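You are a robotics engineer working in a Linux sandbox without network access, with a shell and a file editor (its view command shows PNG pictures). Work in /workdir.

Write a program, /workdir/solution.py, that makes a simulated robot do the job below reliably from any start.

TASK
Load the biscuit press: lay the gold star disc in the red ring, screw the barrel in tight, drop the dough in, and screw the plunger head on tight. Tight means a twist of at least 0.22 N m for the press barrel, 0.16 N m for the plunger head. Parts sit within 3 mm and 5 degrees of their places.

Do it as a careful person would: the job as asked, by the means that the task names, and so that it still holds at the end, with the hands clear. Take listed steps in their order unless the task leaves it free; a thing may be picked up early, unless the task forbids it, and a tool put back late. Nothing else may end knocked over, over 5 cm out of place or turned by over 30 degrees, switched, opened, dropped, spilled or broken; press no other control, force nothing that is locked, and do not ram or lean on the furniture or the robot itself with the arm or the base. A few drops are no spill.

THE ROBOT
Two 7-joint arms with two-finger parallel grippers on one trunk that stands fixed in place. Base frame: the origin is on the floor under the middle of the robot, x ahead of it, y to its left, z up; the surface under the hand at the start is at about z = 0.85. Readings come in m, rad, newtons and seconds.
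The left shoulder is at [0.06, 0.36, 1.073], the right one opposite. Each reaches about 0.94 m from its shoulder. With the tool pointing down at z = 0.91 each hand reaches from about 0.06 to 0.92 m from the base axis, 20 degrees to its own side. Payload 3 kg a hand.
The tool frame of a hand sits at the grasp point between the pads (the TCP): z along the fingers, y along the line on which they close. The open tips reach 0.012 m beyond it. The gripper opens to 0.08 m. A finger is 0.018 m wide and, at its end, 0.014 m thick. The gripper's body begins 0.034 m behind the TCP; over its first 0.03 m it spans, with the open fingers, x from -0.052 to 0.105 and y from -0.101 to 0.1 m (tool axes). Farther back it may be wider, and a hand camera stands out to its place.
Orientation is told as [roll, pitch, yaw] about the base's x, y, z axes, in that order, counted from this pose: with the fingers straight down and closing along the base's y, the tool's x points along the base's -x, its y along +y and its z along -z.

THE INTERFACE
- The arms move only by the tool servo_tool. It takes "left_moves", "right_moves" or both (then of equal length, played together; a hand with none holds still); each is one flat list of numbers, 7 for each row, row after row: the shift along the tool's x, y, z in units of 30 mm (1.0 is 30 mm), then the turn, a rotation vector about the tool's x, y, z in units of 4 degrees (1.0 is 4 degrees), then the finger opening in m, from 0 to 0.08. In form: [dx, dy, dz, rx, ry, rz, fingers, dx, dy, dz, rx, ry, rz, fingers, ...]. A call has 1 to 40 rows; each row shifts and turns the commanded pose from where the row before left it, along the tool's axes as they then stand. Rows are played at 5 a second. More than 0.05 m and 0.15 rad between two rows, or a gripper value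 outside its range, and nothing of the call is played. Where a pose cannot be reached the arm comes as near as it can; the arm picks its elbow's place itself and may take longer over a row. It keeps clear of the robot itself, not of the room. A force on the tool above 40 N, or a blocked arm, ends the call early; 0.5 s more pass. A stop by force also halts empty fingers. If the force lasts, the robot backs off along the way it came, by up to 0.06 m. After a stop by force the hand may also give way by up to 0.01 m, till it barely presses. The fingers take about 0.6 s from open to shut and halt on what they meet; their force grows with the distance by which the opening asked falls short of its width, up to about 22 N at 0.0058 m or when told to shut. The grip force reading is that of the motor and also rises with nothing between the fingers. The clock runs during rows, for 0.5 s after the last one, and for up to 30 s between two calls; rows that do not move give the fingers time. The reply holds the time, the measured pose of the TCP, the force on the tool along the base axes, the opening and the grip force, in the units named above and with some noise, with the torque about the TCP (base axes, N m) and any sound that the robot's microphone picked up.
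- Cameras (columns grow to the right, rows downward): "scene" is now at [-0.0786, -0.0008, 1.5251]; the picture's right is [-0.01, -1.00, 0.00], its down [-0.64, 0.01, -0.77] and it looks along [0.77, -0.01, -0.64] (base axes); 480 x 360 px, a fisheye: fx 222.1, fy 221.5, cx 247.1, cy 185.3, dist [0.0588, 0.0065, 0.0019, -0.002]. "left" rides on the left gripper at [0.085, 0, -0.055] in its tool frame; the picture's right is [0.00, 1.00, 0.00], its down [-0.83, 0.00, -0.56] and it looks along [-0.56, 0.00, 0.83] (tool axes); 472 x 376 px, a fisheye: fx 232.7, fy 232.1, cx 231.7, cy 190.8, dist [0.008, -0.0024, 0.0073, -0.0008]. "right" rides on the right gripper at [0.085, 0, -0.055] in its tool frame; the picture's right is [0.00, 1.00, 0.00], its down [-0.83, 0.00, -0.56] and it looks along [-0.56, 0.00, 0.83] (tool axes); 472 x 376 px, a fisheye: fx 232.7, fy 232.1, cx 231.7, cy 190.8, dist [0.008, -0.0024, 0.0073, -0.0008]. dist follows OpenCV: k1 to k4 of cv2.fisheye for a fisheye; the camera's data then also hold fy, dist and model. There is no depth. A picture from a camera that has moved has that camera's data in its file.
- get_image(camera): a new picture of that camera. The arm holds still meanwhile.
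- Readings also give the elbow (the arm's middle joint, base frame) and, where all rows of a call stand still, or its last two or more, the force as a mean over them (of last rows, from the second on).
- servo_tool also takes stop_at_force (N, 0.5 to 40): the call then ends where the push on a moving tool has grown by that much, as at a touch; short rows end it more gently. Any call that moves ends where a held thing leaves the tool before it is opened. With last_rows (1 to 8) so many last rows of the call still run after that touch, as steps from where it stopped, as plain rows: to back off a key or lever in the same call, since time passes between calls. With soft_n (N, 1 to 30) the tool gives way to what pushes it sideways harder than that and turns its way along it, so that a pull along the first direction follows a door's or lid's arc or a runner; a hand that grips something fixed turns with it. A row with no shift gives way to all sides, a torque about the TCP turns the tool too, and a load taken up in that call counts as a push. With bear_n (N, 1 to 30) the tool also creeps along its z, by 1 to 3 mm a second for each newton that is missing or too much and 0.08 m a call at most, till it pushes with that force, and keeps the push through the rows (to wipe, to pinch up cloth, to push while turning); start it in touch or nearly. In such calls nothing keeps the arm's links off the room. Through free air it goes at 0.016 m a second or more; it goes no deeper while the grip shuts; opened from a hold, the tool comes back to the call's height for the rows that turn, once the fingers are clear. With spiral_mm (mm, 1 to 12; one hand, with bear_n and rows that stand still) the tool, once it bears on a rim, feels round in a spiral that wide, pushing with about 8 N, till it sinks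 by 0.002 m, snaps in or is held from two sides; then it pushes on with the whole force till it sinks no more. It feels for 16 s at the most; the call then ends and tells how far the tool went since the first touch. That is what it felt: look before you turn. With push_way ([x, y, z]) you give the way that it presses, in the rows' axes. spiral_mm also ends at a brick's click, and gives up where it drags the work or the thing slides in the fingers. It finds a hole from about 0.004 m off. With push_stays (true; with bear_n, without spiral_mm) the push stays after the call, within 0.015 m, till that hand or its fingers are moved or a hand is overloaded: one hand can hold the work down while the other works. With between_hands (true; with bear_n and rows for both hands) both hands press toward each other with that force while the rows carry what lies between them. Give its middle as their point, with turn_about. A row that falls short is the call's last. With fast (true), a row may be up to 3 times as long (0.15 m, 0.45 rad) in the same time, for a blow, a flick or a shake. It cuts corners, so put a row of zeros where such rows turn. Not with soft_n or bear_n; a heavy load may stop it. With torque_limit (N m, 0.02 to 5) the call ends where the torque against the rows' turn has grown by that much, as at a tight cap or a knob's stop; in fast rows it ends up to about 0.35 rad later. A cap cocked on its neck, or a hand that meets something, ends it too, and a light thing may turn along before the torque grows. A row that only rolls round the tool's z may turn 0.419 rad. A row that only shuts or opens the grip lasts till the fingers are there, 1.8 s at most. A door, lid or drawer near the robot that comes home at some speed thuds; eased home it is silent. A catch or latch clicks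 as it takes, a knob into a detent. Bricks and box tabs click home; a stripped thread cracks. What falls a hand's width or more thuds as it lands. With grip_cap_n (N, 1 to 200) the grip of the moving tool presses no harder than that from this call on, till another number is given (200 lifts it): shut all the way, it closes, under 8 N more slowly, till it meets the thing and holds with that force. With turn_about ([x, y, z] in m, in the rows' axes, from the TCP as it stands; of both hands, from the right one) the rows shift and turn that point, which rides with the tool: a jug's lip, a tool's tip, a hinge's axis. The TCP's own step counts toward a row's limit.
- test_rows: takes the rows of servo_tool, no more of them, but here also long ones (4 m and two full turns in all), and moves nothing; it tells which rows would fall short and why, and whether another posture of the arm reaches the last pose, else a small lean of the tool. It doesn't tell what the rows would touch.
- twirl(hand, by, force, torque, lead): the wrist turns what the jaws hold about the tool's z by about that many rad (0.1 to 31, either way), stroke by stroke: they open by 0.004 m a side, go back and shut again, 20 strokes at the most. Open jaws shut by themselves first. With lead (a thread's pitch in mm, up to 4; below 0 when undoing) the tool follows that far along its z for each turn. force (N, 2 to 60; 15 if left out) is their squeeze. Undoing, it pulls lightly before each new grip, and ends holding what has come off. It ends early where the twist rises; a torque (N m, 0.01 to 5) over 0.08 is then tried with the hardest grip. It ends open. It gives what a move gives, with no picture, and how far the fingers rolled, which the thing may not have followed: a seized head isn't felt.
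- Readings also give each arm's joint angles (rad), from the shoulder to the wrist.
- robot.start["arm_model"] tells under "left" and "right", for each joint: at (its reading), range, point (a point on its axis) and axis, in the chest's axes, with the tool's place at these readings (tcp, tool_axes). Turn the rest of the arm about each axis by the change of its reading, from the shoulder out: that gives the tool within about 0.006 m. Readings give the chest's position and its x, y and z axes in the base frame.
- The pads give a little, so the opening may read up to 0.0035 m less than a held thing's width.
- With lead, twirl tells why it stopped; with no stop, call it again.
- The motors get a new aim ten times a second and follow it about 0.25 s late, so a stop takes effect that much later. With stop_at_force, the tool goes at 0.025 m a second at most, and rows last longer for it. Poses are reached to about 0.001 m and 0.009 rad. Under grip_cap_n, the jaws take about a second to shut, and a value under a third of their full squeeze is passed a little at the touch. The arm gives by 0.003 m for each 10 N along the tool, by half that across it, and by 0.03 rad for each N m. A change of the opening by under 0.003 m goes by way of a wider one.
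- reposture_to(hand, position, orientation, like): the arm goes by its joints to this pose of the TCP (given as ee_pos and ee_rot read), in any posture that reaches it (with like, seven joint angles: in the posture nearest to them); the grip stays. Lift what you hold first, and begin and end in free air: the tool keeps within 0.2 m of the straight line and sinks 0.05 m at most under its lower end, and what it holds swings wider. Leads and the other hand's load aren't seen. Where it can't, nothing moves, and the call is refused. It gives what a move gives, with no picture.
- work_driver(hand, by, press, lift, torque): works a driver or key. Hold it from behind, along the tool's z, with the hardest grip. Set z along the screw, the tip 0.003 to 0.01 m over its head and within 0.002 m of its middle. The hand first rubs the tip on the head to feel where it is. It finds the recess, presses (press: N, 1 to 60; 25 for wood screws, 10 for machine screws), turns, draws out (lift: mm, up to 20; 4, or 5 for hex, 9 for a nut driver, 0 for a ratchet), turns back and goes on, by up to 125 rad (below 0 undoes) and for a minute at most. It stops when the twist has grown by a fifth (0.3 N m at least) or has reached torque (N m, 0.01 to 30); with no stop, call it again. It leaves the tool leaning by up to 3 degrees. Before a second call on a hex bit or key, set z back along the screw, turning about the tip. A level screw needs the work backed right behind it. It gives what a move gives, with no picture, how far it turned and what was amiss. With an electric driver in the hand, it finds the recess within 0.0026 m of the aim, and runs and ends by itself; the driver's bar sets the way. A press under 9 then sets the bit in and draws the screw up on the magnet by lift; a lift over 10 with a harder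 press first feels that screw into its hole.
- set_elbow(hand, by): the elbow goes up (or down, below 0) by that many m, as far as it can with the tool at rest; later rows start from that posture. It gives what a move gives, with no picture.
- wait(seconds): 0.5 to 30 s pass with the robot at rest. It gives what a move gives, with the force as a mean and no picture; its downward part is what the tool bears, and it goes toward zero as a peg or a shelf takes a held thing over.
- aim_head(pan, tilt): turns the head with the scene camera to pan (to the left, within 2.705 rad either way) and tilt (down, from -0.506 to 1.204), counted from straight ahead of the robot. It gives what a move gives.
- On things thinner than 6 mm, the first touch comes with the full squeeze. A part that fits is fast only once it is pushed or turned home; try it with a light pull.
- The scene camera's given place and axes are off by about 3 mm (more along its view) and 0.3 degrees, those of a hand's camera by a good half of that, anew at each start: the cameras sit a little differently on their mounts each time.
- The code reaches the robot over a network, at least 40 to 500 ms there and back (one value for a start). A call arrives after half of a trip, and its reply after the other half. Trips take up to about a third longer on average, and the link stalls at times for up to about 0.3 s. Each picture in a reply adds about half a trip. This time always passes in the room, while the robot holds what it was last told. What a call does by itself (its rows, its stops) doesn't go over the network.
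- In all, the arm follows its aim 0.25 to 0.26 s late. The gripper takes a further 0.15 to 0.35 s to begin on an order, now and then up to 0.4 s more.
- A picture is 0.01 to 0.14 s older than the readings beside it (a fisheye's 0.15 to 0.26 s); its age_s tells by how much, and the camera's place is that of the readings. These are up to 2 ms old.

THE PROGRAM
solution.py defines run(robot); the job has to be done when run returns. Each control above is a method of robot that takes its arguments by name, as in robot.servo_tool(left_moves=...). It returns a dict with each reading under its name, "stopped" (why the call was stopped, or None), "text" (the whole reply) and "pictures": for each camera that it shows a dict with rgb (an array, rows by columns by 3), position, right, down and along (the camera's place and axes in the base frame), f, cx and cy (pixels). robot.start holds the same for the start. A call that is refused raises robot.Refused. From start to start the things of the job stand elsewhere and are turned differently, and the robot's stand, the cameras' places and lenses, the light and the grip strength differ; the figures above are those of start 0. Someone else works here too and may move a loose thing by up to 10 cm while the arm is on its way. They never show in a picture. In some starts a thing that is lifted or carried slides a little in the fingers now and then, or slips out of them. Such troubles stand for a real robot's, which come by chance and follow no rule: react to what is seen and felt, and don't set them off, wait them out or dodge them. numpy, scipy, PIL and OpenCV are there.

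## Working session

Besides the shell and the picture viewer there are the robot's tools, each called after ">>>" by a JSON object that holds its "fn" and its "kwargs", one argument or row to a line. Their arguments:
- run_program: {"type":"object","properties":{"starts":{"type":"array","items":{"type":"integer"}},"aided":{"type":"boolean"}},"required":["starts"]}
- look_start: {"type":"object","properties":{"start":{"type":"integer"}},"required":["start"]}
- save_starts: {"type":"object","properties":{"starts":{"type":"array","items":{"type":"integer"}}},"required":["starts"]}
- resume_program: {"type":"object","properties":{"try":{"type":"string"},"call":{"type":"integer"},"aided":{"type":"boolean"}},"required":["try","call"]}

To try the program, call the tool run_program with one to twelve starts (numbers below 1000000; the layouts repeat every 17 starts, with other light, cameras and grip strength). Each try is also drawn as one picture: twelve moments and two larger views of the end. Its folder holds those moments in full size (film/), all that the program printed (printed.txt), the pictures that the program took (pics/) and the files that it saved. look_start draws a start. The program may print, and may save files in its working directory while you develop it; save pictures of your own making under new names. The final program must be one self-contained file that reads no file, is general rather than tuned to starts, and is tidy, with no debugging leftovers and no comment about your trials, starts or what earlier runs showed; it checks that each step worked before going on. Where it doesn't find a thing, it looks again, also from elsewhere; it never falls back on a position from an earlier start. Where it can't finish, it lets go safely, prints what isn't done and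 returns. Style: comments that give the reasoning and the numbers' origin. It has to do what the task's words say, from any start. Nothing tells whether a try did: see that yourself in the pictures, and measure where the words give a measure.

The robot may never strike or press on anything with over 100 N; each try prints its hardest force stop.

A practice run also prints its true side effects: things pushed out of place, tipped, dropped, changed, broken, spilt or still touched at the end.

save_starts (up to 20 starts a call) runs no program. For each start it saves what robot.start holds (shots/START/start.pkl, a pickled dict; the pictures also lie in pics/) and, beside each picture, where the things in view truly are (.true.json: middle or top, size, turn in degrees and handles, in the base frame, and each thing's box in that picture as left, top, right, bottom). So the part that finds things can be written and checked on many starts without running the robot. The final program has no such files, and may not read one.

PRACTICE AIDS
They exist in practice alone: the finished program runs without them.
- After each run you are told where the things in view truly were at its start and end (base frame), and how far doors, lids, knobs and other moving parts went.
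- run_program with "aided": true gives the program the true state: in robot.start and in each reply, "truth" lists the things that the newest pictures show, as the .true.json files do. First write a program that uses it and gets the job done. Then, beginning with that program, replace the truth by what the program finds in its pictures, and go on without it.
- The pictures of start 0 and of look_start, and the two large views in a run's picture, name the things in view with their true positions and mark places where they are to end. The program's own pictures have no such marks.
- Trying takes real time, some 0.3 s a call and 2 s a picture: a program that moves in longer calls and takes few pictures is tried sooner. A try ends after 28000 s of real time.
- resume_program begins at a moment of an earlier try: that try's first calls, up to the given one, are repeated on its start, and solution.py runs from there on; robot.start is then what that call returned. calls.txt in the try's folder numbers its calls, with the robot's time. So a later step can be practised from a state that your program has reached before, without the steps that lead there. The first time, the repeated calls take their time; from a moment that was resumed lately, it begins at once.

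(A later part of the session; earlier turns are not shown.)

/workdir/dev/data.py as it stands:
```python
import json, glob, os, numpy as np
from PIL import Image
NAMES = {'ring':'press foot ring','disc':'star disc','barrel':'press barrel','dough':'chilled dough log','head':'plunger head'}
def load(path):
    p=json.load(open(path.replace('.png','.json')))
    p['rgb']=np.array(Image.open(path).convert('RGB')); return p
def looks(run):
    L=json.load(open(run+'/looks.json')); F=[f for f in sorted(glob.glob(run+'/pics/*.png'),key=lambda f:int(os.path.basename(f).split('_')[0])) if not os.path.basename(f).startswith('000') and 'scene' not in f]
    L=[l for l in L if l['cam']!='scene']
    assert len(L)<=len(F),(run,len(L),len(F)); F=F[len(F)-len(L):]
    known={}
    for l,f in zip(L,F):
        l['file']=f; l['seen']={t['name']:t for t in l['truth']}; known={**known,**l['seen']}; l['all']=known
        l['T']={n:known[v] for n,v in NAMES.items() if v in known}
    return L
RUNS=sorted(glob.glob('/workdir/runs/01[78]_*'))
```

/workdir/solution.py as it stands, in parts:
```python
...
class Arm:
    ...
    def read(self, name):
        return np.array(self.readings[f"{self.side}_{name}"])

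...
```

```bash
cd /workdir; sed -n 1,330p src/d_job.py
```

```text
# ---------------------------------------------------------------------------------------------
# Choosing grasps

TRAVEL_Z = 1.03         # the fingertips pass 4 cm over a barrel that stands in the ring
LEAST_MARK = -0.005     # the hand's outline is generous, and every descent feels its way

# How far below a part's top the TCP takes it, and what the jaws then read. The ring and the disc
# are held by the fingers' ends, which have to stay above the table and the disc stand.
DEPTH = {"ring": -0.002, "disc": -0.0015, "barrel": 0.022, "dough": 0.016, "head": 0.006}
WIDTH = {"ring": 0.065, "disc": 0.0535, "barrel": 0.055, "dough": 0.041, "head": 0.013}
ROD_WIDTH = 0.007       # a fallen head is taken by its rod
SPARE = 0.014           # the jaws open only this much wider, to fit in between a part's neighbours


def width_of(name, place):
    return ROD_WIDTH if name == "head" and fallen(place) else WIDTH[name]


def aimed(name, place, pose, depth=None):
    """The pose, moved onto the part, with the palm off its rim and the tips off the table."""
    pose = pose.copy()
    if name == "head" and not fallen(place):
        pose[5] += wrap(heading(place[:, 0]) - pose[5], np.pi)      # across the handle
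    elif tilt(place) > 0.12:
        pose[5] += wrap(heading(place[:, 2]) - pose[5], np.pi)      # across the part's axis
    if depth is None:
        lean = np.arccos(np.clip(-tool_frame(pose)[:, 2] @ place[:, 2], -1, 1))
        depth = min(DEPTH[name], (PALM - 0.006 - RADIUS[name] * np.sin(lean)) / np.cos(lean))
    pose[:3] = transform(place, (0, 0, HEIGHT[name] - depth))
    tips = transform(tool_frame(pose), finger_points(width_of(name, place) + SPARE))
    pose[2] += max(0.0, TABLE_Z + 0.0005 - tips[:, 2].min())
    return pose


def mark(arm, scene, name, pose, high=TRAVEL_Z, meeting=()):
    """How safe it is to come down from the height high to a pose that takes or gives a part.

    The mark is the room round the open hand in m, of which 2 cm are plenty; it falls below 0 where
    the hand doesn't fit or the arm doesn't reach. The parts in meeting are meant to come near.
    """
    low, top = arm.yaw_range(pose)
    if not low <= pose[5] <= top:
        return -1.0
    tool = tool_frame(pose)
    fingers = transform(tool, finger_points(width_of(name, scene.places[name]) + SPARE))
    body = transform(tool, BODY)
    room = min(clearance(np.vstack([fingers, body]), scene.tubes_except([name, *meeting])),
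               2 * (body[:, 2].min() - TABLE_Z))
    # The clutter's shapes aren't known, so hanging low near it costs, but never rules a pose out.
    # The map shows the bowl's foot, and its rim stands out up to 6 cm beyond that.
    risk = (0.006 * scene.depth_in_clutter(fingers, 0.005).sum()
            + 0.4 * scene.depth_in_clutter(body, 0.06).max())
    slack = min(arm.slack(pose), arm.slack(raised(pose, max(high, pose[2]))))
    # Among equals, the least turned wrist wins.
    return (min(room, max(0.02 - risk, 0.0), 0.01 + 2 * slack)
            - 0.0005 * abs(pose[5] - arm.bearing(pose)))


def plan_delivery(arm, scene, name, grip, foot):
    """The mark and the pose with which a held part is best set down with its foot at a point."""
    poses = [pose_holding(grip, foot, yaw) for yaw in arm.yaws_at(foot)]
    return best((mark(arm, scene, name, pose, pose[2] + 0.025, scene.press()), pose)
                for pose in poses)


def plan_grasp(arms, scene, name, foot):
    """The hand and the grasp that serve best both to take a part and to deliver it.

    The hand leans only where that gains it room or reach. It may roll round the head's handle.
    A disc on the table is too thin for the corner of a leaning finger.
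    """
    place, options = scene.places[name], []
    leans = [(0, 0), (0, 0.25), (0, -0.25), (0, 0.5)] + [(0.3, 0), (-0.3, 0)] * (name == "head")
    if name == "disc" and place[2, 3] < TABLE_Z + 0.004:
        leans = leans[:1]
    for arm, lean in product(arms, leans):
        poses = [aimed(name, place, np.r_[0, 0, 0, lean, yaw]) for yaw in arm.yaws_at(place[:, 3])]
        high = max(TRAVEL_Z, poses[0][2] + foot[2] - place[2, 3] + 0.025)
        taking, pose = best((mark(arm, scene, name, pose, high), pose) for pose in poses)
        giving, _ = plan_delivery(arm, scene, name, np.linalg.inv(tool_frame(pose)) @ place, foot)
        if min(taking, giving) >= LEAST_MARK:
            preference = 0.02 * arm.slack(pose) - 0.016 * np.hypot(*lean)
            options.append((min(taking, giving) + preference, arm, pose))
    if not options:
        raise Trouble(f"no hand can get at the {name} and deliver it")
    return best(options)[1:]


def side_grasp(arm, name, place, depth, roll, pitch, backwards=False):
    """A grasp of a fallen part, with the camera towards its foot or, backwards, towards its top."""
    low = arm.yaw_range(place[:, 3])[0]
    yaw = low + (heading(place[:, 2]) + np.pi * backwards - low) % (2 * np.pi)
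    return aimed(name, place, np.r_[0, 0, 0, roll, -pitch if backwards else pitch, yaw], depth)


def stand_up_poses(arm, name, place):
    """The depth and the two poses that stand a fallen part up where it lies.

    The hand takes it leaning 45 degrees over its top, and sets it down leaning as far the other
    way; more would bring the wrist or the camera onto the table. That leaves the head 17 degrees
    short of upright, from where it tips onto its cap.
    """
    depth = {"barrel": 0.012, "dough": 0.016, "head": 0.034}[name]
    taking = side_grasp(arm, name, place, depth, 0, np.pi / 4)
    short = tilt(place) - np.pi / 2
    z = TABLE_Z + (HEIGHT[name] - depth) * np.cos(short) + RADIUS[name] * abs(np.sin(short))
    return depth, taking, make_pose(taking, z, taking[5], -np.pi / 4)


def plan_stand_up(arms, scene, name):
    """The hand that is to stand a fallen part up, and the place where it has to lie for that."""
    now, others, options = scene.places[name], scene.tubes_except([name]), []
    spots = GRID[::20, ::20][scene.free[::20, ::20] > 0.06]
    for arm in arms:
        ways = product(spots, arm.sign * np.array([0, -np.pi / 2]))
        for place in [now] + [lying(name, xy, arm.bearing(xy) + way) for xy, way in ways]:
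            _, taking, giving = stand_up_poses(arm, name, place)
            ends = np.array([place[:3, 3], taking[:3]])
            room = min(distance_aside(ends, tube).min() for tube in others) - 0.05
            effort = 0.01 * (place is not now) + 0.01 * apart(place, now)
            marks = [mark(arm, scene, name, pose) for pose in (taking, giving)]
            options.append((min(room, *marks) - effort, arm, place))
    return best(options)[1:]


def plan_shift(arms, scene, name, goal):
    """The hand, the depth and the two poses that lay a fallen part in another place."""
    now, options = scene.places[name], []
    depths = [0.05] if name == "head" else HEIGHT[name] * np.array([0.5, 0.35, 0.65, 0.2, 0.8])
    leans = ([(roll, 0) for roll in (0, 0.25, -0.25, 0.45, -0.45)]
             + [(0, pitch) for pitch in (0.3, -0.3, 0.6, -0.6)])
    for arm, depth, (roll, pitch), backwards in product(arms, depths, leans, (False, True)):
        poses = [side_grasp(arm, name, place, depth, roll, tilt(place) - np.pi / 2 + pitch,
                            backwards) for place in (now, goal)]
        marks = [mark(arm, scene, name, pose) for pose in poses]
        options.append((min(marks) - 0.005 * np.hypot(roll, pitch), arm, depth, *poses))
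    if best(options)[0] < LEAST_MARK:
        raise Trouble(f"no hand can get at the fallen {name}")
    return best(options)[1:]


def work_spot(arms, scene):
    """The best place for the press to stand, or None if the ring may stay where it is.

    Both hands have to reach the handle of the finished press, which they do within 0.74 m of
    their shoulders. The ring needs bare table under it, and the open fingers need 0.07 m round
    it to turn in.
    """
    room = np.minimum(scene.free - 0.045, 0.02)
    for arm in arms:
        room = np.minimum(room, 0.74 - np.linalg.norm(GRID - arm.shoulder[:2], axis=-1))
    for tube in scene.tubes(set(scene.places) - {"ring", "disc"}):
        room = np.minimum(room, distance_aside(GRID, tube) - 0.07)
    away = np.linalg.norm(GRID - scene.places["ring"][:2, 3], axis=-1)
    if room.flat[away.argmin()] >= min(0.0, room.max() - 0.005):
        return None
    return GRID.reshape(-1, 2)[(room - 0.02 * away).argmax()]


# ---------------------------------------------------------------------------------------------
# The job

# How each thread is worked. With a friction of 0.35 at its radius of 0.03 m, the table holds the
# ring with 0.0105 N m for each newton that the hand bears down with, and then lets it slip. So the
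# light press runs the thread in and cannot harm it, and the firm press sets the final twist, a
# third above the one that is asked for.
Thread = namedtuple("Thread", "depth light firm asked")
THREADS = {"barrel": Thread(PALM - 0.001, 12, 28, 0.22), "head": Thread(0.006, 10, 22, 0.16)}

PATIENCE = 12       # troubles after which the job is given up

# Where a hand looks from, as x and y to its own side: first the two usual places, then others.
LOOKOUTS = [[(0.58, 0.09), (0.58, 0.27)], [(0.48, 0.16), (0.70, 0.20), (0.60, 0.42)]]


class Held:
    """A part in a hand.

    grip is its place in the tool's frame, and seen is where pictures show it. The two differ by
    up to a millimetre along the line of sight, but by the same in every picture. That is found
    out while the part still stands at a known height, so that even a small slide shows later.
    """

    def __init__(self, arm, name, place):
        self.arm, self.name = arm, name
        self.taken_at, self.width = arm.pose, arm.read("gripper_width")
        self.grip = self.seen = np.linalg.inv(arm.tool) @ place

    def is_there(self):
        return abs(self.arm.read("gripper_width") - self.width) < 0.004

    def place(self):
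        return self.arm.tool @ self.grip

    def pose_at(self, foot):
        return pose_holding(self.grip, foot, self.arm.pose[5])


class Job:
    """The four steps, and the moves and checks that they are made of."""

    def __init__(self, robot):
        readings = dict(robot.start)
        self.arms = [Arm(robot, side, readings) for side in ("left", "right")]
        self.mishaps = (Trouble, robot.Refused)
        self.scene = Scene()
        self.held = None
        self.tight = set()
        self.retrying = False   # whether this step has already led to a fresh survey

    # Getting about

    def travel(self, arm, goal):
        """Takes an empty hand up, over everything, and to a pose in free air.

        The higher it is, the less far out it reaches.
        """
        start, tubes = arm.pose, self.scene.tubes_except([])
        z = max(TRAVEL_Z, passing_height(start, goal, hand_points(OPEN), tubes))
        if start[2] < z - 0.005:
            arm.go(raised(start, start[2] + 0.25 * (z - start[2])),
                   arm.within_reach(raised(start, z)), rest=0)
        arm.jaws = OPEN
        arm.go(arm.within_reach(raised(goal, max(z, goal[2]))), goal)

    def park(self, arm):
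        if np.linalg.norm((arm.pose - arm.parking)[:3]) > 0.03:
            self.travel(arm, arm.parking)
            arm.reset_elbow()

    def make_way_for(self, arm):
        for other in self.arms:
            if other is not arm:
                self.park(other)

    def nearest_arm(self, name):
        above = make_pose(self.scene.places[name][:, 3], TRAVEL_Z, 0.0)
        return max(self.arms, key=lambda arm: arm.slack(above))

    def hover_over_ring(self, aside=(0, 0, 0)):
        """Brings the hand that has most room 6 cm over the ring's top, or a little aside."""
        point = transform(self.scene.places["ring"], HEIGHT["ring"] * UP) + aside
        poses = [(arm, make_pose(point, point[2] + TIP, yaw))
                 for arm in self.arms for yaw in arm.yaws_at(point)]
        _, arm, pose = best((mark(arm, self.scene, "ring", pose, meeting=["disc"]), arm, pose)
                            for arm, pose in poses)
        self.make_way_for(arm)
        self.travel(arm, shifted(pose, 0.06 * UP))
        return arm

    # Looking

    def survey(self):
        """Finds all parts with both hands' cameras; from more places if one is missing."""
        views = []
        for lookouts in LOOKOUTS:
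            for arm in self.arms:
                self.make_way_for(arm)
                for x, y in lookouts:
                    self.travel(arm, make_pose((x, arm.sign * y), 1.15, 0.0))
                    views.append(arm.look())
            missing = self.scene.survey(views)
            if "dough" in missing and self.scene.on_press("barrel") and self.dough_is_in():
                missing.remove("dough")
            if not missing:
                self.tight &= set(self.scene.press())
                return
        raise Trouble(f"the {' and the '.join(missing)} can't be found")

    def dough_is_in(self, arm=None):
        """Looks straight down the barrel. The camera rides 0.085 m to the side of the TCP."""
        arm, xy = arm or self.nearest_arm("barrel"), self.scene.places["barrel"][:2, 3]
        yaw = arm.bearing(xy) - arm.sign * 2.0      # turned so that it needs no more reach
        beside = xy + 0.085 * np.array([np.cos(yaw), np.sin(yaw)])
        self.make_way_for(arm)
        self.travel(arm, make_pose(beside, TRAVEL_Z, yaw))
        view = arm.look()
        self.follow(view, self.scene.press())
        if self.scene.star_is_covered(view):
            self.scene.inside.add("dough")
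        return "dough" in self.scene.inside

    def follow(self, view, names):
        if not self.scene.follow(view, names):
            raise Trouble(f"the {names[-1]} isn't where it was")

    def calibrate(self, arm):
        """Measures how the camera sits on the hand, by looking at the ring from three sides.

        A wrong seat shifts the ring another way in each view, so the two can be told apart.
        """
        self.make_way_for(arm)
        scene, views = self.scene, []
        place = scene.places["ring"]
        for yaw in arm.bearing(place[:, 3]) + arm.sign * np.array([1.5, -0.6, -2.7]):
            self.travel(arm, arm.within_reach(make_pose(place[:2, 3], TRAVEL_Z, yaw)))
            views.append(arm.look())
        found = fit(views, scene.tubes(["ring"]), scene.tubes_except(["ring"]), place,
                    spread=[0.01, 0.01, 0, 0, 0, 0],
                    mount_spread=[0.002, 0.002, 0.003, 0.003, 0.003, 0.003])
        if found.support < 0.75:
            raise Trouble("the ring isn't where it was")
        arm.mount = found.mount
        scene.places["ring"] = found.shift @ place

    def fit_held(self, view, loose=True):
        """Where the view shows the held part in the tool's frame.

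        The pads fix it across the jaws. Till it is loose, its support fixes its height and tilt.
        """
        name, place = self.held.name, view.tool @ self.held.seen
        spread = [0.004, 0.001, 0.005 * loose, 0.04 * loose, 0.06 * loose, 0.03 * (name == "head")]
        found = fit([view], tubes_at(SHAPES[name], place), self.scene.tubes_except([name]),
                    view.tool, spread)
        if loose and found.support < 0.45:
            raise Trouble(f"the {name} doesn't sit in the hand as it should")
        return np.linalg.inv(view.tool) @ found.shift @ place

    def look_at_held(self):
        """Makes sure that the part is still held and finds out if it has slid; gives the view."""
        held = self.held
        if not held.is_there():
            raise Trouble(f"the {held.name} has slipped out")
        view = held.arm.look()
        seen = self.fit_held(view)
        held.grip, held.seen = seen @ np.linalg.inv(held.seen) @ held.grip, seen
        self.scene.places[held.name] = held.place()
        return view
```

```bash
cd /workdir; sed -n 330,620p src/d_job.py
```

```text
        return view

    # Taking and setting down

    def grasp(self, arm, name, pose, depth=None):
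        """Shuts the jaws on a part, after a look from above and one from just over it."""
        places = self.scene.places
        near = max(map(top_of, self.scene.tubes([name]))) + TIP + 0.018
        self.make_way_for(arm)
        self.travel(arm, raised(aimed(name, places[name], pose, depth), max(near, TRAVEL_Z)))
        view = arm.look()
        # A neighbour that has been moved may be in the way now.
        gone = [] if self.retrying else self.scene.gone(view)
        if gone:
            raise Trouble(f"the {gone[0]} isn't where it was")
        self.follow(view, [name])
        width = width_of(name, places[name])
        arm.set_jaws(width + SPARE)
        if near < TRAVEL_Z - 0.03:
            arm.go(raised(aimed(name, places[name], arm.pose, depth), near))
            self.follow(arm.look(), [name])
        pose = aimed(name, places[name], np.r_[pose[:5], arm.pose[5]], depth)
        arm.settle(raised(pose, near), 0.002)
        if not arm.feel_down(pose, force=5.0):
            arm.settle(pose, 0.001)
        if arm.pose[2] > pose[2] + 0.004:
            raise Trouble(f"the hand met something on its way down to the {name}")
        arm.set_jaws(0.0)
        if abs(arm.read("gripper_width") - width) > 0.005:
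            raise Trouble(f"the jaws didn't close on the {name} as they should")

    def take(self, arm, name, pose, depth=None):
        if arm.mount is None:
            self.calibrate(arm)
        self.grasp(arm, name, pose, depth)
        self.held = Held(arm, name, self.scene.places[name])

    def pick(self, name, foot):
        """Takes a part that is to go with its foot to a point; gives the pose for that."""
        arm, pose = plan_grasp(self.arms, self.scene, name, foot)
        self.take(arm, name, pose)
        held, view = self.held, arm.look()
        held.grip, held.seen = self.fit_held(view, loose=False), self.fit_held(view)
        room, goal = plan_delivery(arm, self.scene, name, held.grip, foot)
        if room < LEAST_MARK:
            raise Trouble(f"there is no room to set the {name} down")
        return goal

    def carry(self, goal):
        """Carries the held part, as low as is safe, till the hand is above a pose."""
        held, start = self.held, self.held.arm.pose
        rim = transform(held.grip, circle(held.name, HEADINGS[::4]))
        points = np.vstack([hand_points(held.width), rim])
        z = max(passing_height(start, goal, points, self.scene.tubes_except([held.name])),
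                goal[2] + 0.02)
        held.arm.go(raised(start, max(z, start[2])), raised(goal, z), step=0.025, swing=0.1)

    def let_go(self):
        """Opens the jaws a little, so that they guide what has to drop, and draws the hand back."""
        held, arm = self.held, self.held.arm
        self.scene.places[held.name] = held.place()
        self.held = None
        arm.set_jaws(held.width + SPARE)
        arm.go(shifted(arm.pose, -0.05 * arm.tool[:3, 2]))

    def set_down(self, goal):
        """Sets the held part down on whatever it meets near a pose of the hand."""
        arm = self.held.arm
        self.carry(goal)
        arm.go(shifted(goal, 0.015 * UP), step=0.025)
        arm.feel_down(shifted(goal, -0.015 * UP))
        self.let_go()

    def stand_up(self, name):
        """Stands a fallen part on its foot. Where there is no room for that, it is moved first."""
        scene = self.scene
        arm, place = plan_stand_up(self.arms, scene, name)
        if place is not scene.places[name]:
            carrier, depth, taking, giving = plan_shift(self.arms, scene, name, place)
            self.take(carrier, name, taking, depth)
            self.set_down(giving)
        depth, taking, giving = stand_up_poses(arm, name, scene.places[name])
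        self.take(arm, name, taking, depth)
        self.set_down(giving)
        self.survey()
        if name in scene.places and fallen(scene.places[name]):
            raise Trouble(f"the {name} hasn't stayed on its foot")

    def seat(self, name):
        """Where a part's foot is when the hand lets go of it on the press.

        A thread rests on its first turn. The disc and the dough have to drop the last bit. The
        fingertips stay 2 mm over the rim, which they would drag aside if they opened on it.
        """
        rim = transform(self.scene.places[BASE[name]], HEIGHT[BASE[name]] * UP)
        if name in THREADS:
            return rim - LEAD_IN * UP
        tips = HEIGHT[name] - DEPTH[name] - TIP
        if self.held:
            tips = transform(np.linalg.inv(self.held.grip), finger_points(WIDTH[name]))[:, 2].min()
        return rim + (0.002 - tips) * UP

    def put_on(self, name):
        """Fetches a part and puts it in or on the press; gives the hand that did so.

        The part and the press are aligned in one picture, so the camera's errors mostly cancel.
        """
        if fallen(self.scene.places[name]):
            self.stand_up(name)
        press = [part for part in self.scene.press() if part != name]
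        self.carry(self.pick(name, self.seat(name)))
        held, arm, threaded = self.held, self.held.arm, name in THREADS
        hover = (0.005 + LEAD_IN * threaded) * UP
        self.follow(self.look_at_held(), press)
        arm.go(held.pose_at(self.seat(name) + hover), step=0.015)
        self.follow(self.look_at_held(), press)
        seat = self.seat(name)
        arm.settle(held.pose_at(seat + hover), 0.0005)
        arm.feel_down(held.pose_at(seat - 0.008 * threaded * UP))
        if held.place()[2, 3] > seat[2] + 0.01:
            raise Trouble(f"the {name} doesn't go into the {BASE[name]}")
        self.let_go()
        return arm

    # The steps

    def set_up(self):
        """Stands the ring where it can be worked on, and measures both cameras' seats on it."""
        spot = work_spot(self.arms, self.scene)
        if spot is None and all(arm.mount is not None for arm in self.arms):
            return
        if spot is not None:
            goal = self.pick("ring", np.r_[spot, TABLE_Z])
            arm = self.held.arm
            self.set_down(goal)
            self.scene.places["ring"] = standing(self.scene.places["ring"][:2, 3])
            self.follow(arm.look(), ["ring"])
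        for arm in self.arms:
            if arm.mount is None:
                self.calibrate(arm)
        self.survey()

    def nudge_disc(self, place):
        """Presses a disc that hangs on the rim level by its high edge, and slides it in."""
        uphill = np.r_[-unit(place[:2, 2]), 0]
        arm = self.hover_over_ring(RADIUS["ring"] * uphill)
        above = arm.pose
        arm.set_jaws(0.0)
        arm.feel_down(raised(above, TABLE_Z + HEIGHT["ring"] + TIP))
        arm.move(rest=8, bear_n=8)
        arm.move(shifted(arm.pose, -0.01 * uphill), step=0.002, bear_n=4)
        arm.go(above)

    def lay_disc(self):
        scene = self.scene
        if scene.on_press("disc"):
            view = self.hover_over_ring().look()
        else:
            self.set_up()
            view = self.put_on("disc").look()
        del scene.places["disc"]
        self.follow(view, ["ring"])
        if not scene.disc_lies_flat(view):
            place = scene.hanging_disc(view)
            if place is not None:
                self.nudge_disc(place)
            raise Trouble("the disc didn't lie flat in the ring")
        scene.inside.add("disc")

    def drop_dough(self):
        arm = self.put_on("dough")
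        del self.scene.places["dough"]
        if not self.dough_is_in(arm):
            raise Trouble("the dough isn't in the barrel")

    def screw_on(self, name):
        """Puts a threaded part on, runs it in stroke by stroke, and tightens it."""
        scene = self.scene
        if not scene.on_press(name):
            self.put_on(name)
        arm = self.nearest_arm(name)
        for count in range(1, 16):
            if self.stroke(arm, name):
                break
            # Three strokes sink a part by 4 mm or more, unless it sits on the rim.
            if count % 3 == 0 and scene.places[name][2, 3] > self.seat(name)[2] - 0.002:
                self.put_on(name)
        else:
            raise Trouble(f"the {name} doesn't come tight")
        self.follow(arm.look(), [name])
        place = scene.places[name]
        if abs(place[2, 3] - HOME[name]) > 0.0025 or tilt(place) > 0.07:
            raise Trouble(f"the {name} isn't home")
        scene.line_up(name, place[:2, 3], HOME[name])
        self.tight.add(name)

    def stroke(self, arm, name):
        """Turns a part in as far as the wrist goes in one grip; tells whether it came tight."""
        scene, thread = self.scene, THREADS[name]
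        # The head's handle has its say in the yaw, by up to a quarter turn either way.
        yaw = arm.yaw_range(scene.places[name][:, 3])[1] - np.pi / 2 * (name == "head")
        self.grasp(arm, name, make_pose((0, 0), 0, yaw), thread.depth)
        yaw, foot, tight = arm.pose[5], scene.places[name][2, 3], False
        if foot > HOME[name] + 0.0018:
            # Briskly, but not into the last millimetre: a ring that slips fast judders.
            to_go = 2 * np.pi * (foot - HOME[name] - 0.001) / PITCH
            arm.twist(min(arm.turn_in_hand(), to_go), thread.light, swing=0.14, limit=0.12)
        else:
            # One stop by twist could come from a jolt, so three in a row are asked for.
            for angle in (arm.turn_in_hand() - 0.8, 0.4, 0.4):
                # The press comes on by steps, as the pads may slide down till the palm bears.
                for press in range(thread.firm - 12, thread.firm + 1, 6):
                    arm.move(rest=2, bear_n=press)
                tight = arm.twist(angle, thread.firm, swing=0.07, limit=1.35 * thread.asked)
                if not tight:
                    break
        turned = yaw - arm.pose[5]
        arm.ease_off()
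        arm.set_jaws(WIDTH[name] + SPARE)
        sunk = PITCH * turned / (2 * np.pi)
        scene.line_up(name, arm.pose[:2], max(HOME[name], foot - sunk), -turned)
        arm.go(raised(arm.pose, foot + HEIGHT[name] + TIP + 0.02))
        return tight

    def steps_left(self):
        steps = [("disc", "lay the star disc in the ring", self.lay_disc),
                 ("barrel", "screw the barrel in tight", partial(self.screw_on, "barrel")),
                 ("dough", "drop the dough in", self.drop_dough),
                 ("head", "screw the plunger head on tight", partial(self.screw_on, "head"))]
        return [(words, step) for name, words, step in steps
                if name not in self.scene.inside | self.tight]

    # Mending

    def back_off(self):
        """Gets both hands empty and open. A part that is still held goes back where it stood."""
        try:
            if self.held and self.held.is_there():
                self.set_down(self.held.taken_at)
        except self.mishaps:
            if self.held:
                arm = self.held.arm
                arm.feel_down(raised(arm.pose, TABLE_Z + TIP))
        self.held = None
        for arm in self.arms:
            if arm.read("ft_force")[2] > 4:
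                arm.ease_off()
            if arm.jaws == 0:
                arm.set_jaws(arm.read("gripper_width") + SPARE)

    def work(self):
        """Takes the steps in their order. After any trouble, it starts from what it then sees."""
        troubles, in_doubt = 0, True
        while self.steps_left() and troubles < PATIENCE:
            try:
                if in_doubt:
                    self.back_off()
                    self.survey()
                    in_doubt = False
                    continue
                words, step = self.steps_left()[0]
                step()
                self.retrying = False
                print(f"Done: {words}.")
            except self.mishaps as trouble:
                print(f"Looking again, because {trouble}.")
                troubles += 1
                in_doubt = self.retrying = True

    def withdraw(self):
        """Leaves the hands empty and clear of the work."""
        for action in (self.back_off, *(partial(self.park, arm) for arm in self.arms)):
            try:
                action()
            except self.mishaps as trouble:
                print(f"A hand may not be clear, because {trouble}.")


def run(robot):
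    job = Job(robot)
    job.work()
    job.withdraw()
    for words, _ in job.steps_left():
        print(f"Not done: {words}.")
```

```bash
cd /workdir; dev/build.sh; wc -l solution.py; awk 'length>100' solution.py | wc -l; python -c "import ast;ast.parse(open('solution.py').read())"; cat dev/build.sh; cat dev/t_plan.py; cd dev; time python t_plan.py 0 16 2>&1 | tail -70
```

```text
1546 solution.py
1546 solution.py
0
#!/bin/bash
# build.sh            -> final;   build.sh wrap [extra.py ...] -> with dev snippets
cd /workdir; cat src/a_base.py src/b_vision.py src/b2_scene.py src/c_motion.py src/d_job.py > solution.py
for f in "$@"; do cat dev/$f.py >> solution.py; done
python -m py_compile solution.py && rm -rf __pycache__ && wc -l solution.py
from vis import *
import time,pickle
st=pickle.load(open('../shots/0/start.pkl','rb')); arms=[Arm(None,h,st) for h in ('left','right')]
_bg=Scene.best_guess; M=[]
def bg(s,v,n,g):
    r=_bg(s,v,n,g); M.append('%s%s %.2f'%(n,'~' if 'fallen' in g.__name__ else '',r[0])); return r
Scene.best_guess=bg
ims=[];S=[]
for r in RUNS[int(sys.argv[1]):int(sys.argv[2])]:
    M.clear()
    L=looks(r); V=[view(l) for l in L[:4]]; P={n:tplace(L[3],n) for n in NAMES}; t0=time.time()
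    sc=Scene(); miss=sc.survey(V); t1=time.time()-t0
    err=max(np.linalg.norm((sc.places[n]-P[n])[:3,3]) for n in sc.places)
    S.append(pickle.dumps((sc.places,[tuple(t) for t in sc.stand],sc.free)))
    im=(np.clip(np.median([overhead(v,v.rgb,TABLE_Z)[0] for v in V],0)/2,0,1)*255).astype(np.uint8).copy()
    im[sc.free==0,2]=255
    spot=work_spot(arms,sc); out=[]
    def pl(n,foot):
        try:
            a,p=plan_grasp(arms,sc,n,foot); out.append('%s %s %s'%(n,a.side[0],p[3:5] if p[3:5].any() else ''))
        except Trouble as e: out.append(n+' FAIL')
    if spot is not None: pl('ring',np.r_[spot,.85]); sc.places['ring']=standing(spot)
    xy=sc.places['ring'][:2,3]; c=tuple(int(v) for v in ((xy-GRID[0,0])/CELL)[::-1]); cv2.circle(im,c,16,(0,255,0) if spot is None else (255,255,0),1)
    pl('disc',np.r_[xy,.8845]); del sc.places['disc']
    pl('barrel',np.r_[xy,.874]); sc.places['barrel']=standing(xy,.865)
    pl('dough',np.r_[xy,.933]); del sc.places['dough']
    pl('head',np.r_[xy,.972])
    print(r[-2:],miss,'err %.1f'%(err*1000),'%.0fs %.0fs'%(t1,time.time()-t0-t1),spot,' | '.join(out),M,flush=True)
    ims.append(im[::-1,::-1][40:-10,90:-90])
pickle.dump(S,open('scenes.pkl','wb'))
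sheet(ims,4)
t3 [] err 3.3 11s 3s None disc l  | barrel r  | dough r  | head l [ 0.   -0.25] ['head 0.80', 'barrel 0.55', 'ring 0.72', 'disc 0.97', 'dough 0.73']
t4 [] err 3.9 9s 4s [0.54 0.04] ring r  | disc l  | barrel l  | dough r [ 0.   -0.25] | head r  ['head 0.65', 'barrel 0.62', 'ring 0.59', 'disc 0.97', 'dough 0.67']
t5 [] err 5.4 9s 3s None disc l  | barrel r  | dough l  | head r  ['head 0.82', 'barrel 0.59', 'ring 0.73', 'disc 0.95', 'dough 0.83']
t6 [] err 3.2 22s 3s None disc l  | barrel r  | dough r  | head r  ['head 0.74', 'barrel 0.46', 'barrel~ 0.20', 'ring 0.73', 'disc 0.97', 'dough 0.78']
t7 [] err 4.1 9s 4s [ 0.64 -0.09] ring r [0.   0.25] | disc l  | barrel l  | dough l [0.  0.5] | head r  ['head 0.81', 'barrel 0.59', 'ring 0.77', 'disc 0.92', 'dough 0.74']
t8 [] err 1.3 26s 5s [ 0.5  -0.17] ring r  | disc l  | barrel l  | dough l  | head r  ['head 0.62', 'barrel 0.49', 'barrel~ 0.21', 'ring 0.69', 'disc 0.85', 'dough 0.54']
10 [] err 1.7 10s 3s None disc l  | barrel r  | dough l  | head r  ['head 0.77', 'barrel 0.65', 'ring 0.81', 'disc 0.98', 'dough 0.79']
11 [] err 2.9 23s 4s [ 0.54 -0.2 ] ring r  | disc l  | barrel l  | dough l  | head r  ['head 0.61', 'barrel 0.42', 'barrel~ 0.17', 'ring 0.60', 'disc 0.87', 'dough 0.62']
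12 [] err 1.6 9s 3s None disc l  | barrel r  | dough l  | head r  ['head 0.79', 'barrel 0.60', 'ring 0.85', 'disc 0.99', 'dough 0.78']
13 [] err 4.8 9s 4s [ 0.55 -0.16] ring r  | disc l  | barrel l  | dough r  | head l  ['head 0.77', 'barrel 0.53', 'ring 0.74', 'disc 0.98', 'dough 0.74']
14 [] err 4.0 9s 4s [0.58 0.16] ring r  | disc l  | barrel l  | dough r [ 0.   -0.25] | head r  ['head 0.61', 'barrel 0.51', 'ring 0.66', 'disc 0.83', 'dough 0.52']
15 [] err 1.9 9s 4s [0.6  0.13] ring l  | disc l  | barrel l  | dough r  | head r  ['head 0.78', 'barrel 0.67', 'ring 0.80', 'disc 0.97', 'dough 0.71']
16 [] err 6.5 22s 3s [ 0.59 -0.15] ring l  | disc l  | barrel l  | dough l  | head r [0.3 0. ] ['head 0.66', 'barrel 0.48', 'barrel~ 0.21', 'ring 0.63', 'disc 0.63', 'dough 0.69']
19 [] err 2.1 8s 3s None disc l  | barrel r  | dough r  | head r [ 0.   -0.25] ['head 0.62', 'barrel 0.53', 'ring 0.78', 'disc 0.93', 'dough 0.70']
t2 [] err 2.3 9s 3s None disc l  | barrel r  | dough r  | head r [ 0.   -0.25] ['head 0.63', 'barrel 0.63', 'ring 0.80', 'disc 0.97', 'dough 0.71']
t9 [] err 3.3 9s 4s None disc l  | barrel r  | dough r  | head r  ['head 0.65', 'barrel 0.74', 'ring 0.69', 'disc 0.91', 'dough 0.67']
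real	4m19.148s
user	4m19.116s
sys	0m2.637s
```

```bash
cd /workdir; cat dev/wrap.py dev/inject.py dev/vis.py
```

```text
# ======== dev wrapper: logging only (never part of the final program) ========
import json as _json, time as _time, sys as _sys
_NAMES = {'ring':'press foot ring','disc':'star disc','barrel':'press barrel','dough':'chilled dough log','head':'plunger head'}
_LOG=open('log.txt','w'); _LOOKS=[]; _S={'truth':{},'t':0,'n':0,'fit':None}
np.set_printoptions(suppress=True, precision=4, linewidth=200)
def _log(*a): print('%3d %6.1f'%(_S['n'],_S['t']),*a,file=_LOG,flush=True)
_print=print
def print(*a,**k):
    _print(*a,**k)
    if 'file' not in k: _log('>>>',*a)
class _Proxy:
    def __init__(s,r): s.r=r; s.start=r.start; s.Refused=r.Refused; s.note(r.start)
    def note(s,rep):
        for t in rep.get('truth',[]): _S['truth'][t['name']]=t
        _S['t']=rep.get('time_s',_S['t'])
        if rep.get('stopped') and 'torque' not in rep['stopped'] and 'grew' not in rep['stopped']: _log('   STOP',rep['stopped'][:150])
        skip = ('stops so far','time_s','left_','right_','chest','head pan','left joints','right joints','truth')
        for l in rep['text'].split('\n'):
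            if l.strip() and not l.startswith(skip) and 'as much as was asked' not in l and 'age_s' not in l and 'taken' not in l: _log('      |',l[:170])
        return rep
    def __getattr__(s,k):
        def f(**kw):
            _S['n']+=1
            t0=_time.time()
            try: return s.note(getattr(s.r,k)(**kw))
            finally: w=_S.setdefault('wall',{}).setdefault(k,[0,0]); w[0]+=1; w[1]+=round(_time.time()-t0,2)
        return f
def _err(name,place):
    t=_S['truth'].get(_NAMES[name])
    if not t: return ''
    return 'err %s tilt %.1f/%s'%(np.round((transform(place,(0,0,HEIGHT[name]/2))-t['centre'])*1000,1),np.degrees(tilt(place)),t['tilt'])
_fit=fit
def fit(*a,**k):
    _S['fit']=f=_fit(*a,**k); return f
def _wrap(cls,name,after):
    old=getattr(cls,name)
    def new(self,*a,**k):
        r=None
        try:
            r=old(self,*a,**k); return r
        finally: after(self,r,*a,**k)
    setattr(cls,name,new)
def _sup(): f=_S['fit']; return 'sup %.2f sight %.2f'%(f.support,f.in_sight) if f else ''
_wrap(Arm,'look',lambda s,r:_LOOKS.append({'n':_S['n'],'cam':s.side,'t':_S['t'],'truth':list(_S['truth'].values()),'w':float(s.read('gripper_width')),'pose':s.pose.tolist(),'mount':None if s.mount is None else s.mount.tolist(),'tag':_sys._getframe(2).f_code.co_name}))
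_wrap(Scene,'follow',lambda s,r,v,names,**k:_log('follow',_sys._getframe(3).f_code.co_name,'+'.join(names),r,_sup(),_err(names[-1],s.places[names[-1]])))
_wrap(Scene,'survey',lambda s,r,v:_log('survey',r,s.inside,'; '.join('%s %s %s'%(n,np.round(p[:3,3],3),_err(n,p)) for n,p in s.places.items())))
_wrap(Job,'calibrate',lambda s,r,a:_log('calibrate',a.side,_sup(),_err('ring',s.scene.places['ring']),'' if a.mount is None else np.round(a.mount[:3,3]*1000,1)))
_wrap(Job,'look_at_held',lambda s,r:_log('held',s.held.name,_sup(),_err(s.held.name,s.held.place()),'foot in tool',np.round(s.held.grip[:3,3]*1000,1)))
_wrap(Job,'take',lambda s,r,a,n,*k:s.held and _log('TOOK',n,a.side,a.pose,'w',a.read('gripper_width'),'F',a.read('finger_force'),'q',a.read('joint angles')))
_wrap(Scene,'star_is_covered',lambda s,r,v:_log('star covered',r,np.median(sample(v.hue,v.project(s.places['barrel'][None,None,:3,3]))[...,1])))
_wrap(Scene,'best_guess',lambda s,r,v,n,g:_log('   guess',n,getattr(g,'__name__',''),'%.2f'%r[0]))
_wrap(Job,'pick',lambda s,r,n,f:r is not None and _log('PICKED',n,_sup(),_err(n,s.held.place()),np.round(s.held.grip[:3,3]*1000,1),np.round(s.held.seen[:3,3]*1000,1)))
_wrap(Arm,'feel_down',lambda s,r,*a,**k:_log('feel_down',r,s.pose[:3],'foot',None if not _S['job'].held else _S['job'].held.place()[:3,3]))
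_wrap(Job,'__init__',lambda s,r,robot:_S.update(job=s))
_wrap(Arm,'twist',lambda arm,r,angle,press,**k:_log('twist %.2f %d'%(angle,press),k,r,arm.pose[:3],'q7',arm.read('joint angles')[6],'F',arm.read('ft_force'),'T',arm.read('wrist_torque')[2]))
_wrap(Arm,'reset_elbow',lambda s,r:_log('parked',s.side,s.read('joint angles'),s.pose))
_wrap(Job,'let_go',lambda s,r:_log('let go'))
def _rel():
    t=_S['truth']
    y=[t.get(_NAMES[n],{}).get('yaw',0) or 0 for n in ('ring','barrel','head')]; return 'rel b-r %d h-b %d'%((y[1]-y[0])%360,(y[2]-y[1])%360)
_wrap(Job,'screw_on',lambda s,r,n:_log('SCREWED',n,_rel()))
_wrap(Job,'grasp',lambda s,r,a,n,*k:n in HOME and s.scene.on_press(n) and _log('   before stroke',_rel()))
_run=run
def run(robot):
    try: _run(_Proxy(robot))
    finally:
        _json.dump(_LOOKS,open('looks.json','w')); _log('end, cpu',_time.process_time(),_S.get('wall'))

# ======== dev: fault injection - the jaws open for a moment somewhere along a carry ========
_INJ={'rng':None,'armed':None,'count':{}}
_P={'ring':0,'disc':0,'barrel':0.25,'dough':1,'head':1}
_carry=Job.carry
def _carry2(self,goal):
    if _INJ['rng'] is None: _INJ['rng']=np.random.default_rng(int(1e6*abs(self.scene.stand[0].start[:2].sum())))
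    n=self.held.name
    if _INJ['count'].get(n,0)<1 and _INJ['rng'].random()<_P[n]: _INJ['armed']=n
    _INJ['count'][n]=_INJ['count'].get(n,0)+1
    _carry(self,goal)
Job.carry=_carry2
_ga=_Proxy.__getattr__
def _ga2(s,k):
    f=_ga(s,k)
    def g(**kw):
        n=_INJ['armed']
        if n and k=='servo_tool':
            _INJ['armed']=None; key=[x for x in kw if x.endswith('_moves')][0]; rows=np.array(kw[key]).reshape(-1,7)
            i=int(_INJ['rng'].integers(min(5,len(rows)-8),max(2,len(rows)-7))); rows=np.vstack([rows]+[rows[-1:]*0]*min(3,40-len(rows))); rows[i:i+4,6]=min(0.08,WIDTH[n]+0.012); kw[key]=rows.ravel().tolist()
            rep=f(**kw); s.note(s.r.wait(seconds=3)); _S['n']+=2; r2=s.note(s.r.get_image(camera='scene')); t=_S['truth'][_NAMES[n]]
            print('INJECTED',n,'row',i,'of',len(rows),'from',np.round(_S['job'].held.taken_at[:2],3),'->',t['centre'],'tilt',t['tilt'],'' if any(x['name']==t['name'] for x in r2['truth']) else '(not in scene view)')
            return rep
        return f(**kw)
    return g
_Proxy.__getattr__=_ga2
import sys; sys.path.insert(0,'/workdir/dev')
import glob as _g
exec(''.join(open(f).read() for f in ['/workdir/src/'+n+'.py' for n in ('a_base','b_vision','b2_scene','c_motion','d_job')] if _g.glob(f)))
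from data import *
np.set_printoptions(suppress=True,precision=2,linewidth=200)
def view(l,mount=np.eye(4)): return View(load(l['file']),tool_frame(np.array(l['pose'])),l['w'],mount)
def tplace(l,n):
    t=l['T'][n]; return standing(t['centre'][:2],(t['foot_top_z'][0]+t['foot_top_z'][1]-HEIGHT[n])/2,np.radians(t['yaw']))
def overlay(v,tubes,screens,reach=0.003,size=400,pad=12):
    P,o,w,_,g,_=measure(v,tubes,screens,reach); uv=v.project(P)
    if not len(P): return np.zeros((size,size,3),np.uint8)
    c=(uv.max(0)+uv.min(0))/2; h=(uv.max(0)-uv.min(0)).max()/2+pad; s=size/(2*h)
    M=np.array([[s,0,size/2-s*c[0]],[0,s,size/2-s*c[1]]])
    im=cv2.warpAffine((np.clip(v.rgb/2.2,0,1)**0.7*255).astype(np.uint8),M,(size,size),flags=cv2.INTER_CUBIC)
    e=v.project(P+g/(g*g).sum(1)[:,None]*o[:,None])
    for a,b,ww in zip(uv,e,w):
        cv2.circle(im,tuple(int(x) for x in M@np.r_[a,1]),1,(0,255,0),-1)
        if ww>0.1: cv2.circle(im,tuple(int(x) for x in M@np.r_[b,1]),1,(0,120,255),-1)
    return im
def sheet(ims,c,path='/tmp/m.png'):
    ims=list(ims)+[ims[0]*0]*(-len(ims)%c)
    Image.fromarray(np.vstack([np.hstack(ims[i:i+c]) for i in range(0,len(ims),c)])).save(path)
import pickle
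ST=pickle.load(open('/workdir/shots/0/start.pkl','rb')); ARMS=[Arm(None,h,ST) for h in ('left','right')]
def mview(l): return view(l,np.eye(4) if l['mount'] is None else np.array(l['mount']))
def surveys(run):
    """groups of 4 consecutive survey looks"""
    L=looks('/workdir/runs/'+run); S=[l for l in L if l['tag']=='survey']; return [S[i:i+4] for i in range(0,len(S)-3,4)]
def unpack(t):
    sc=Scene(); sc.places=dict(t[0]); sc.stand=[Tube(*x) for x in t[1]]; sc.free=t[2]; sc.inside=set(t[3]) if len(t)>3 else set(); return sc
_CAM=frame([.085,0,-.055],np.column_stack([[0,1,0],unit(np.array([-.83,0,-.56])),unit(np.array([-.56,0,.83]))]))
def pview(f,w=.08,mount=np.eye(4)):
    p=load(f); g=frame(p['position'],np.column_stack([unit(np.array(p[k])) for k in('right','down','along')]))
    return View(p,g@np.linalg.inv(_CAM),w,mount)
def pics(run): return [f for f in sorted(glob.glob('/workdir/runs/'+run+'/pics/*.png')) if '/000_' not in f]
def crop(v,c,r,size=400):
    uv=v.project(np.array([c])).ravel(); h=r*232/np.linalg.norm(np.array(c)-v.eye); s=size/(2*h)
    return cv2.warpAffine((np.clip(v.rgb/2.2,0,1)**0.7*255).astype(np.uint8),np.array([[s,0,size/2-s*uv[0]],[0,s,size/2-s*uv[1]]]),(size,size),flags=cv2.INTER_CUBIC)
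```

```bash
cd /workdir; cp solution.py /tmp/final_v2.py; ls runs/035_start105 runs/035_start105/film; cat runs/035_start105/printed.txt | head -30
```

```text
runs/035_start105:
calls.txt
film
film.png
pics
printed.txt
solution.py

runs/035_start105/film:
00_0s.png
01_53s.png
02_91s.png
03_129s.png
04_164s.png
05_219s.png
06_301s.png
07_387s.png
08_496s.png
09_649s.png
10_909s.png
11_1122s.png
Done: lay the star disc in the ring.
Done: screw the barrel in tight.
Looking again, because the dough isn't where it was.
Looking again, because the right hand didn't get there (stopped in row 10 (right hand): the held thing left the tool; the commanded pose is now the measured one).
Done: drop the dough in.
Looking again, because the left hand didn't get there (stopped in row 12 (left hand): the held thing left the tool; the commanded pose is now the measured one).
Looking again, because the head can't be found.
Looking again, because the head can't be found.
Looking again, because the head can't be found.
Looking again, because the head can't be found.
Looking again, because the head can't be found.
Looking again, because the head can't be found.
Looking again, because the head can't be found.
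Looking again, because the head can't be found.
Looking again, because the head can't be found.
Not done: screw the plunger head on tight.
```

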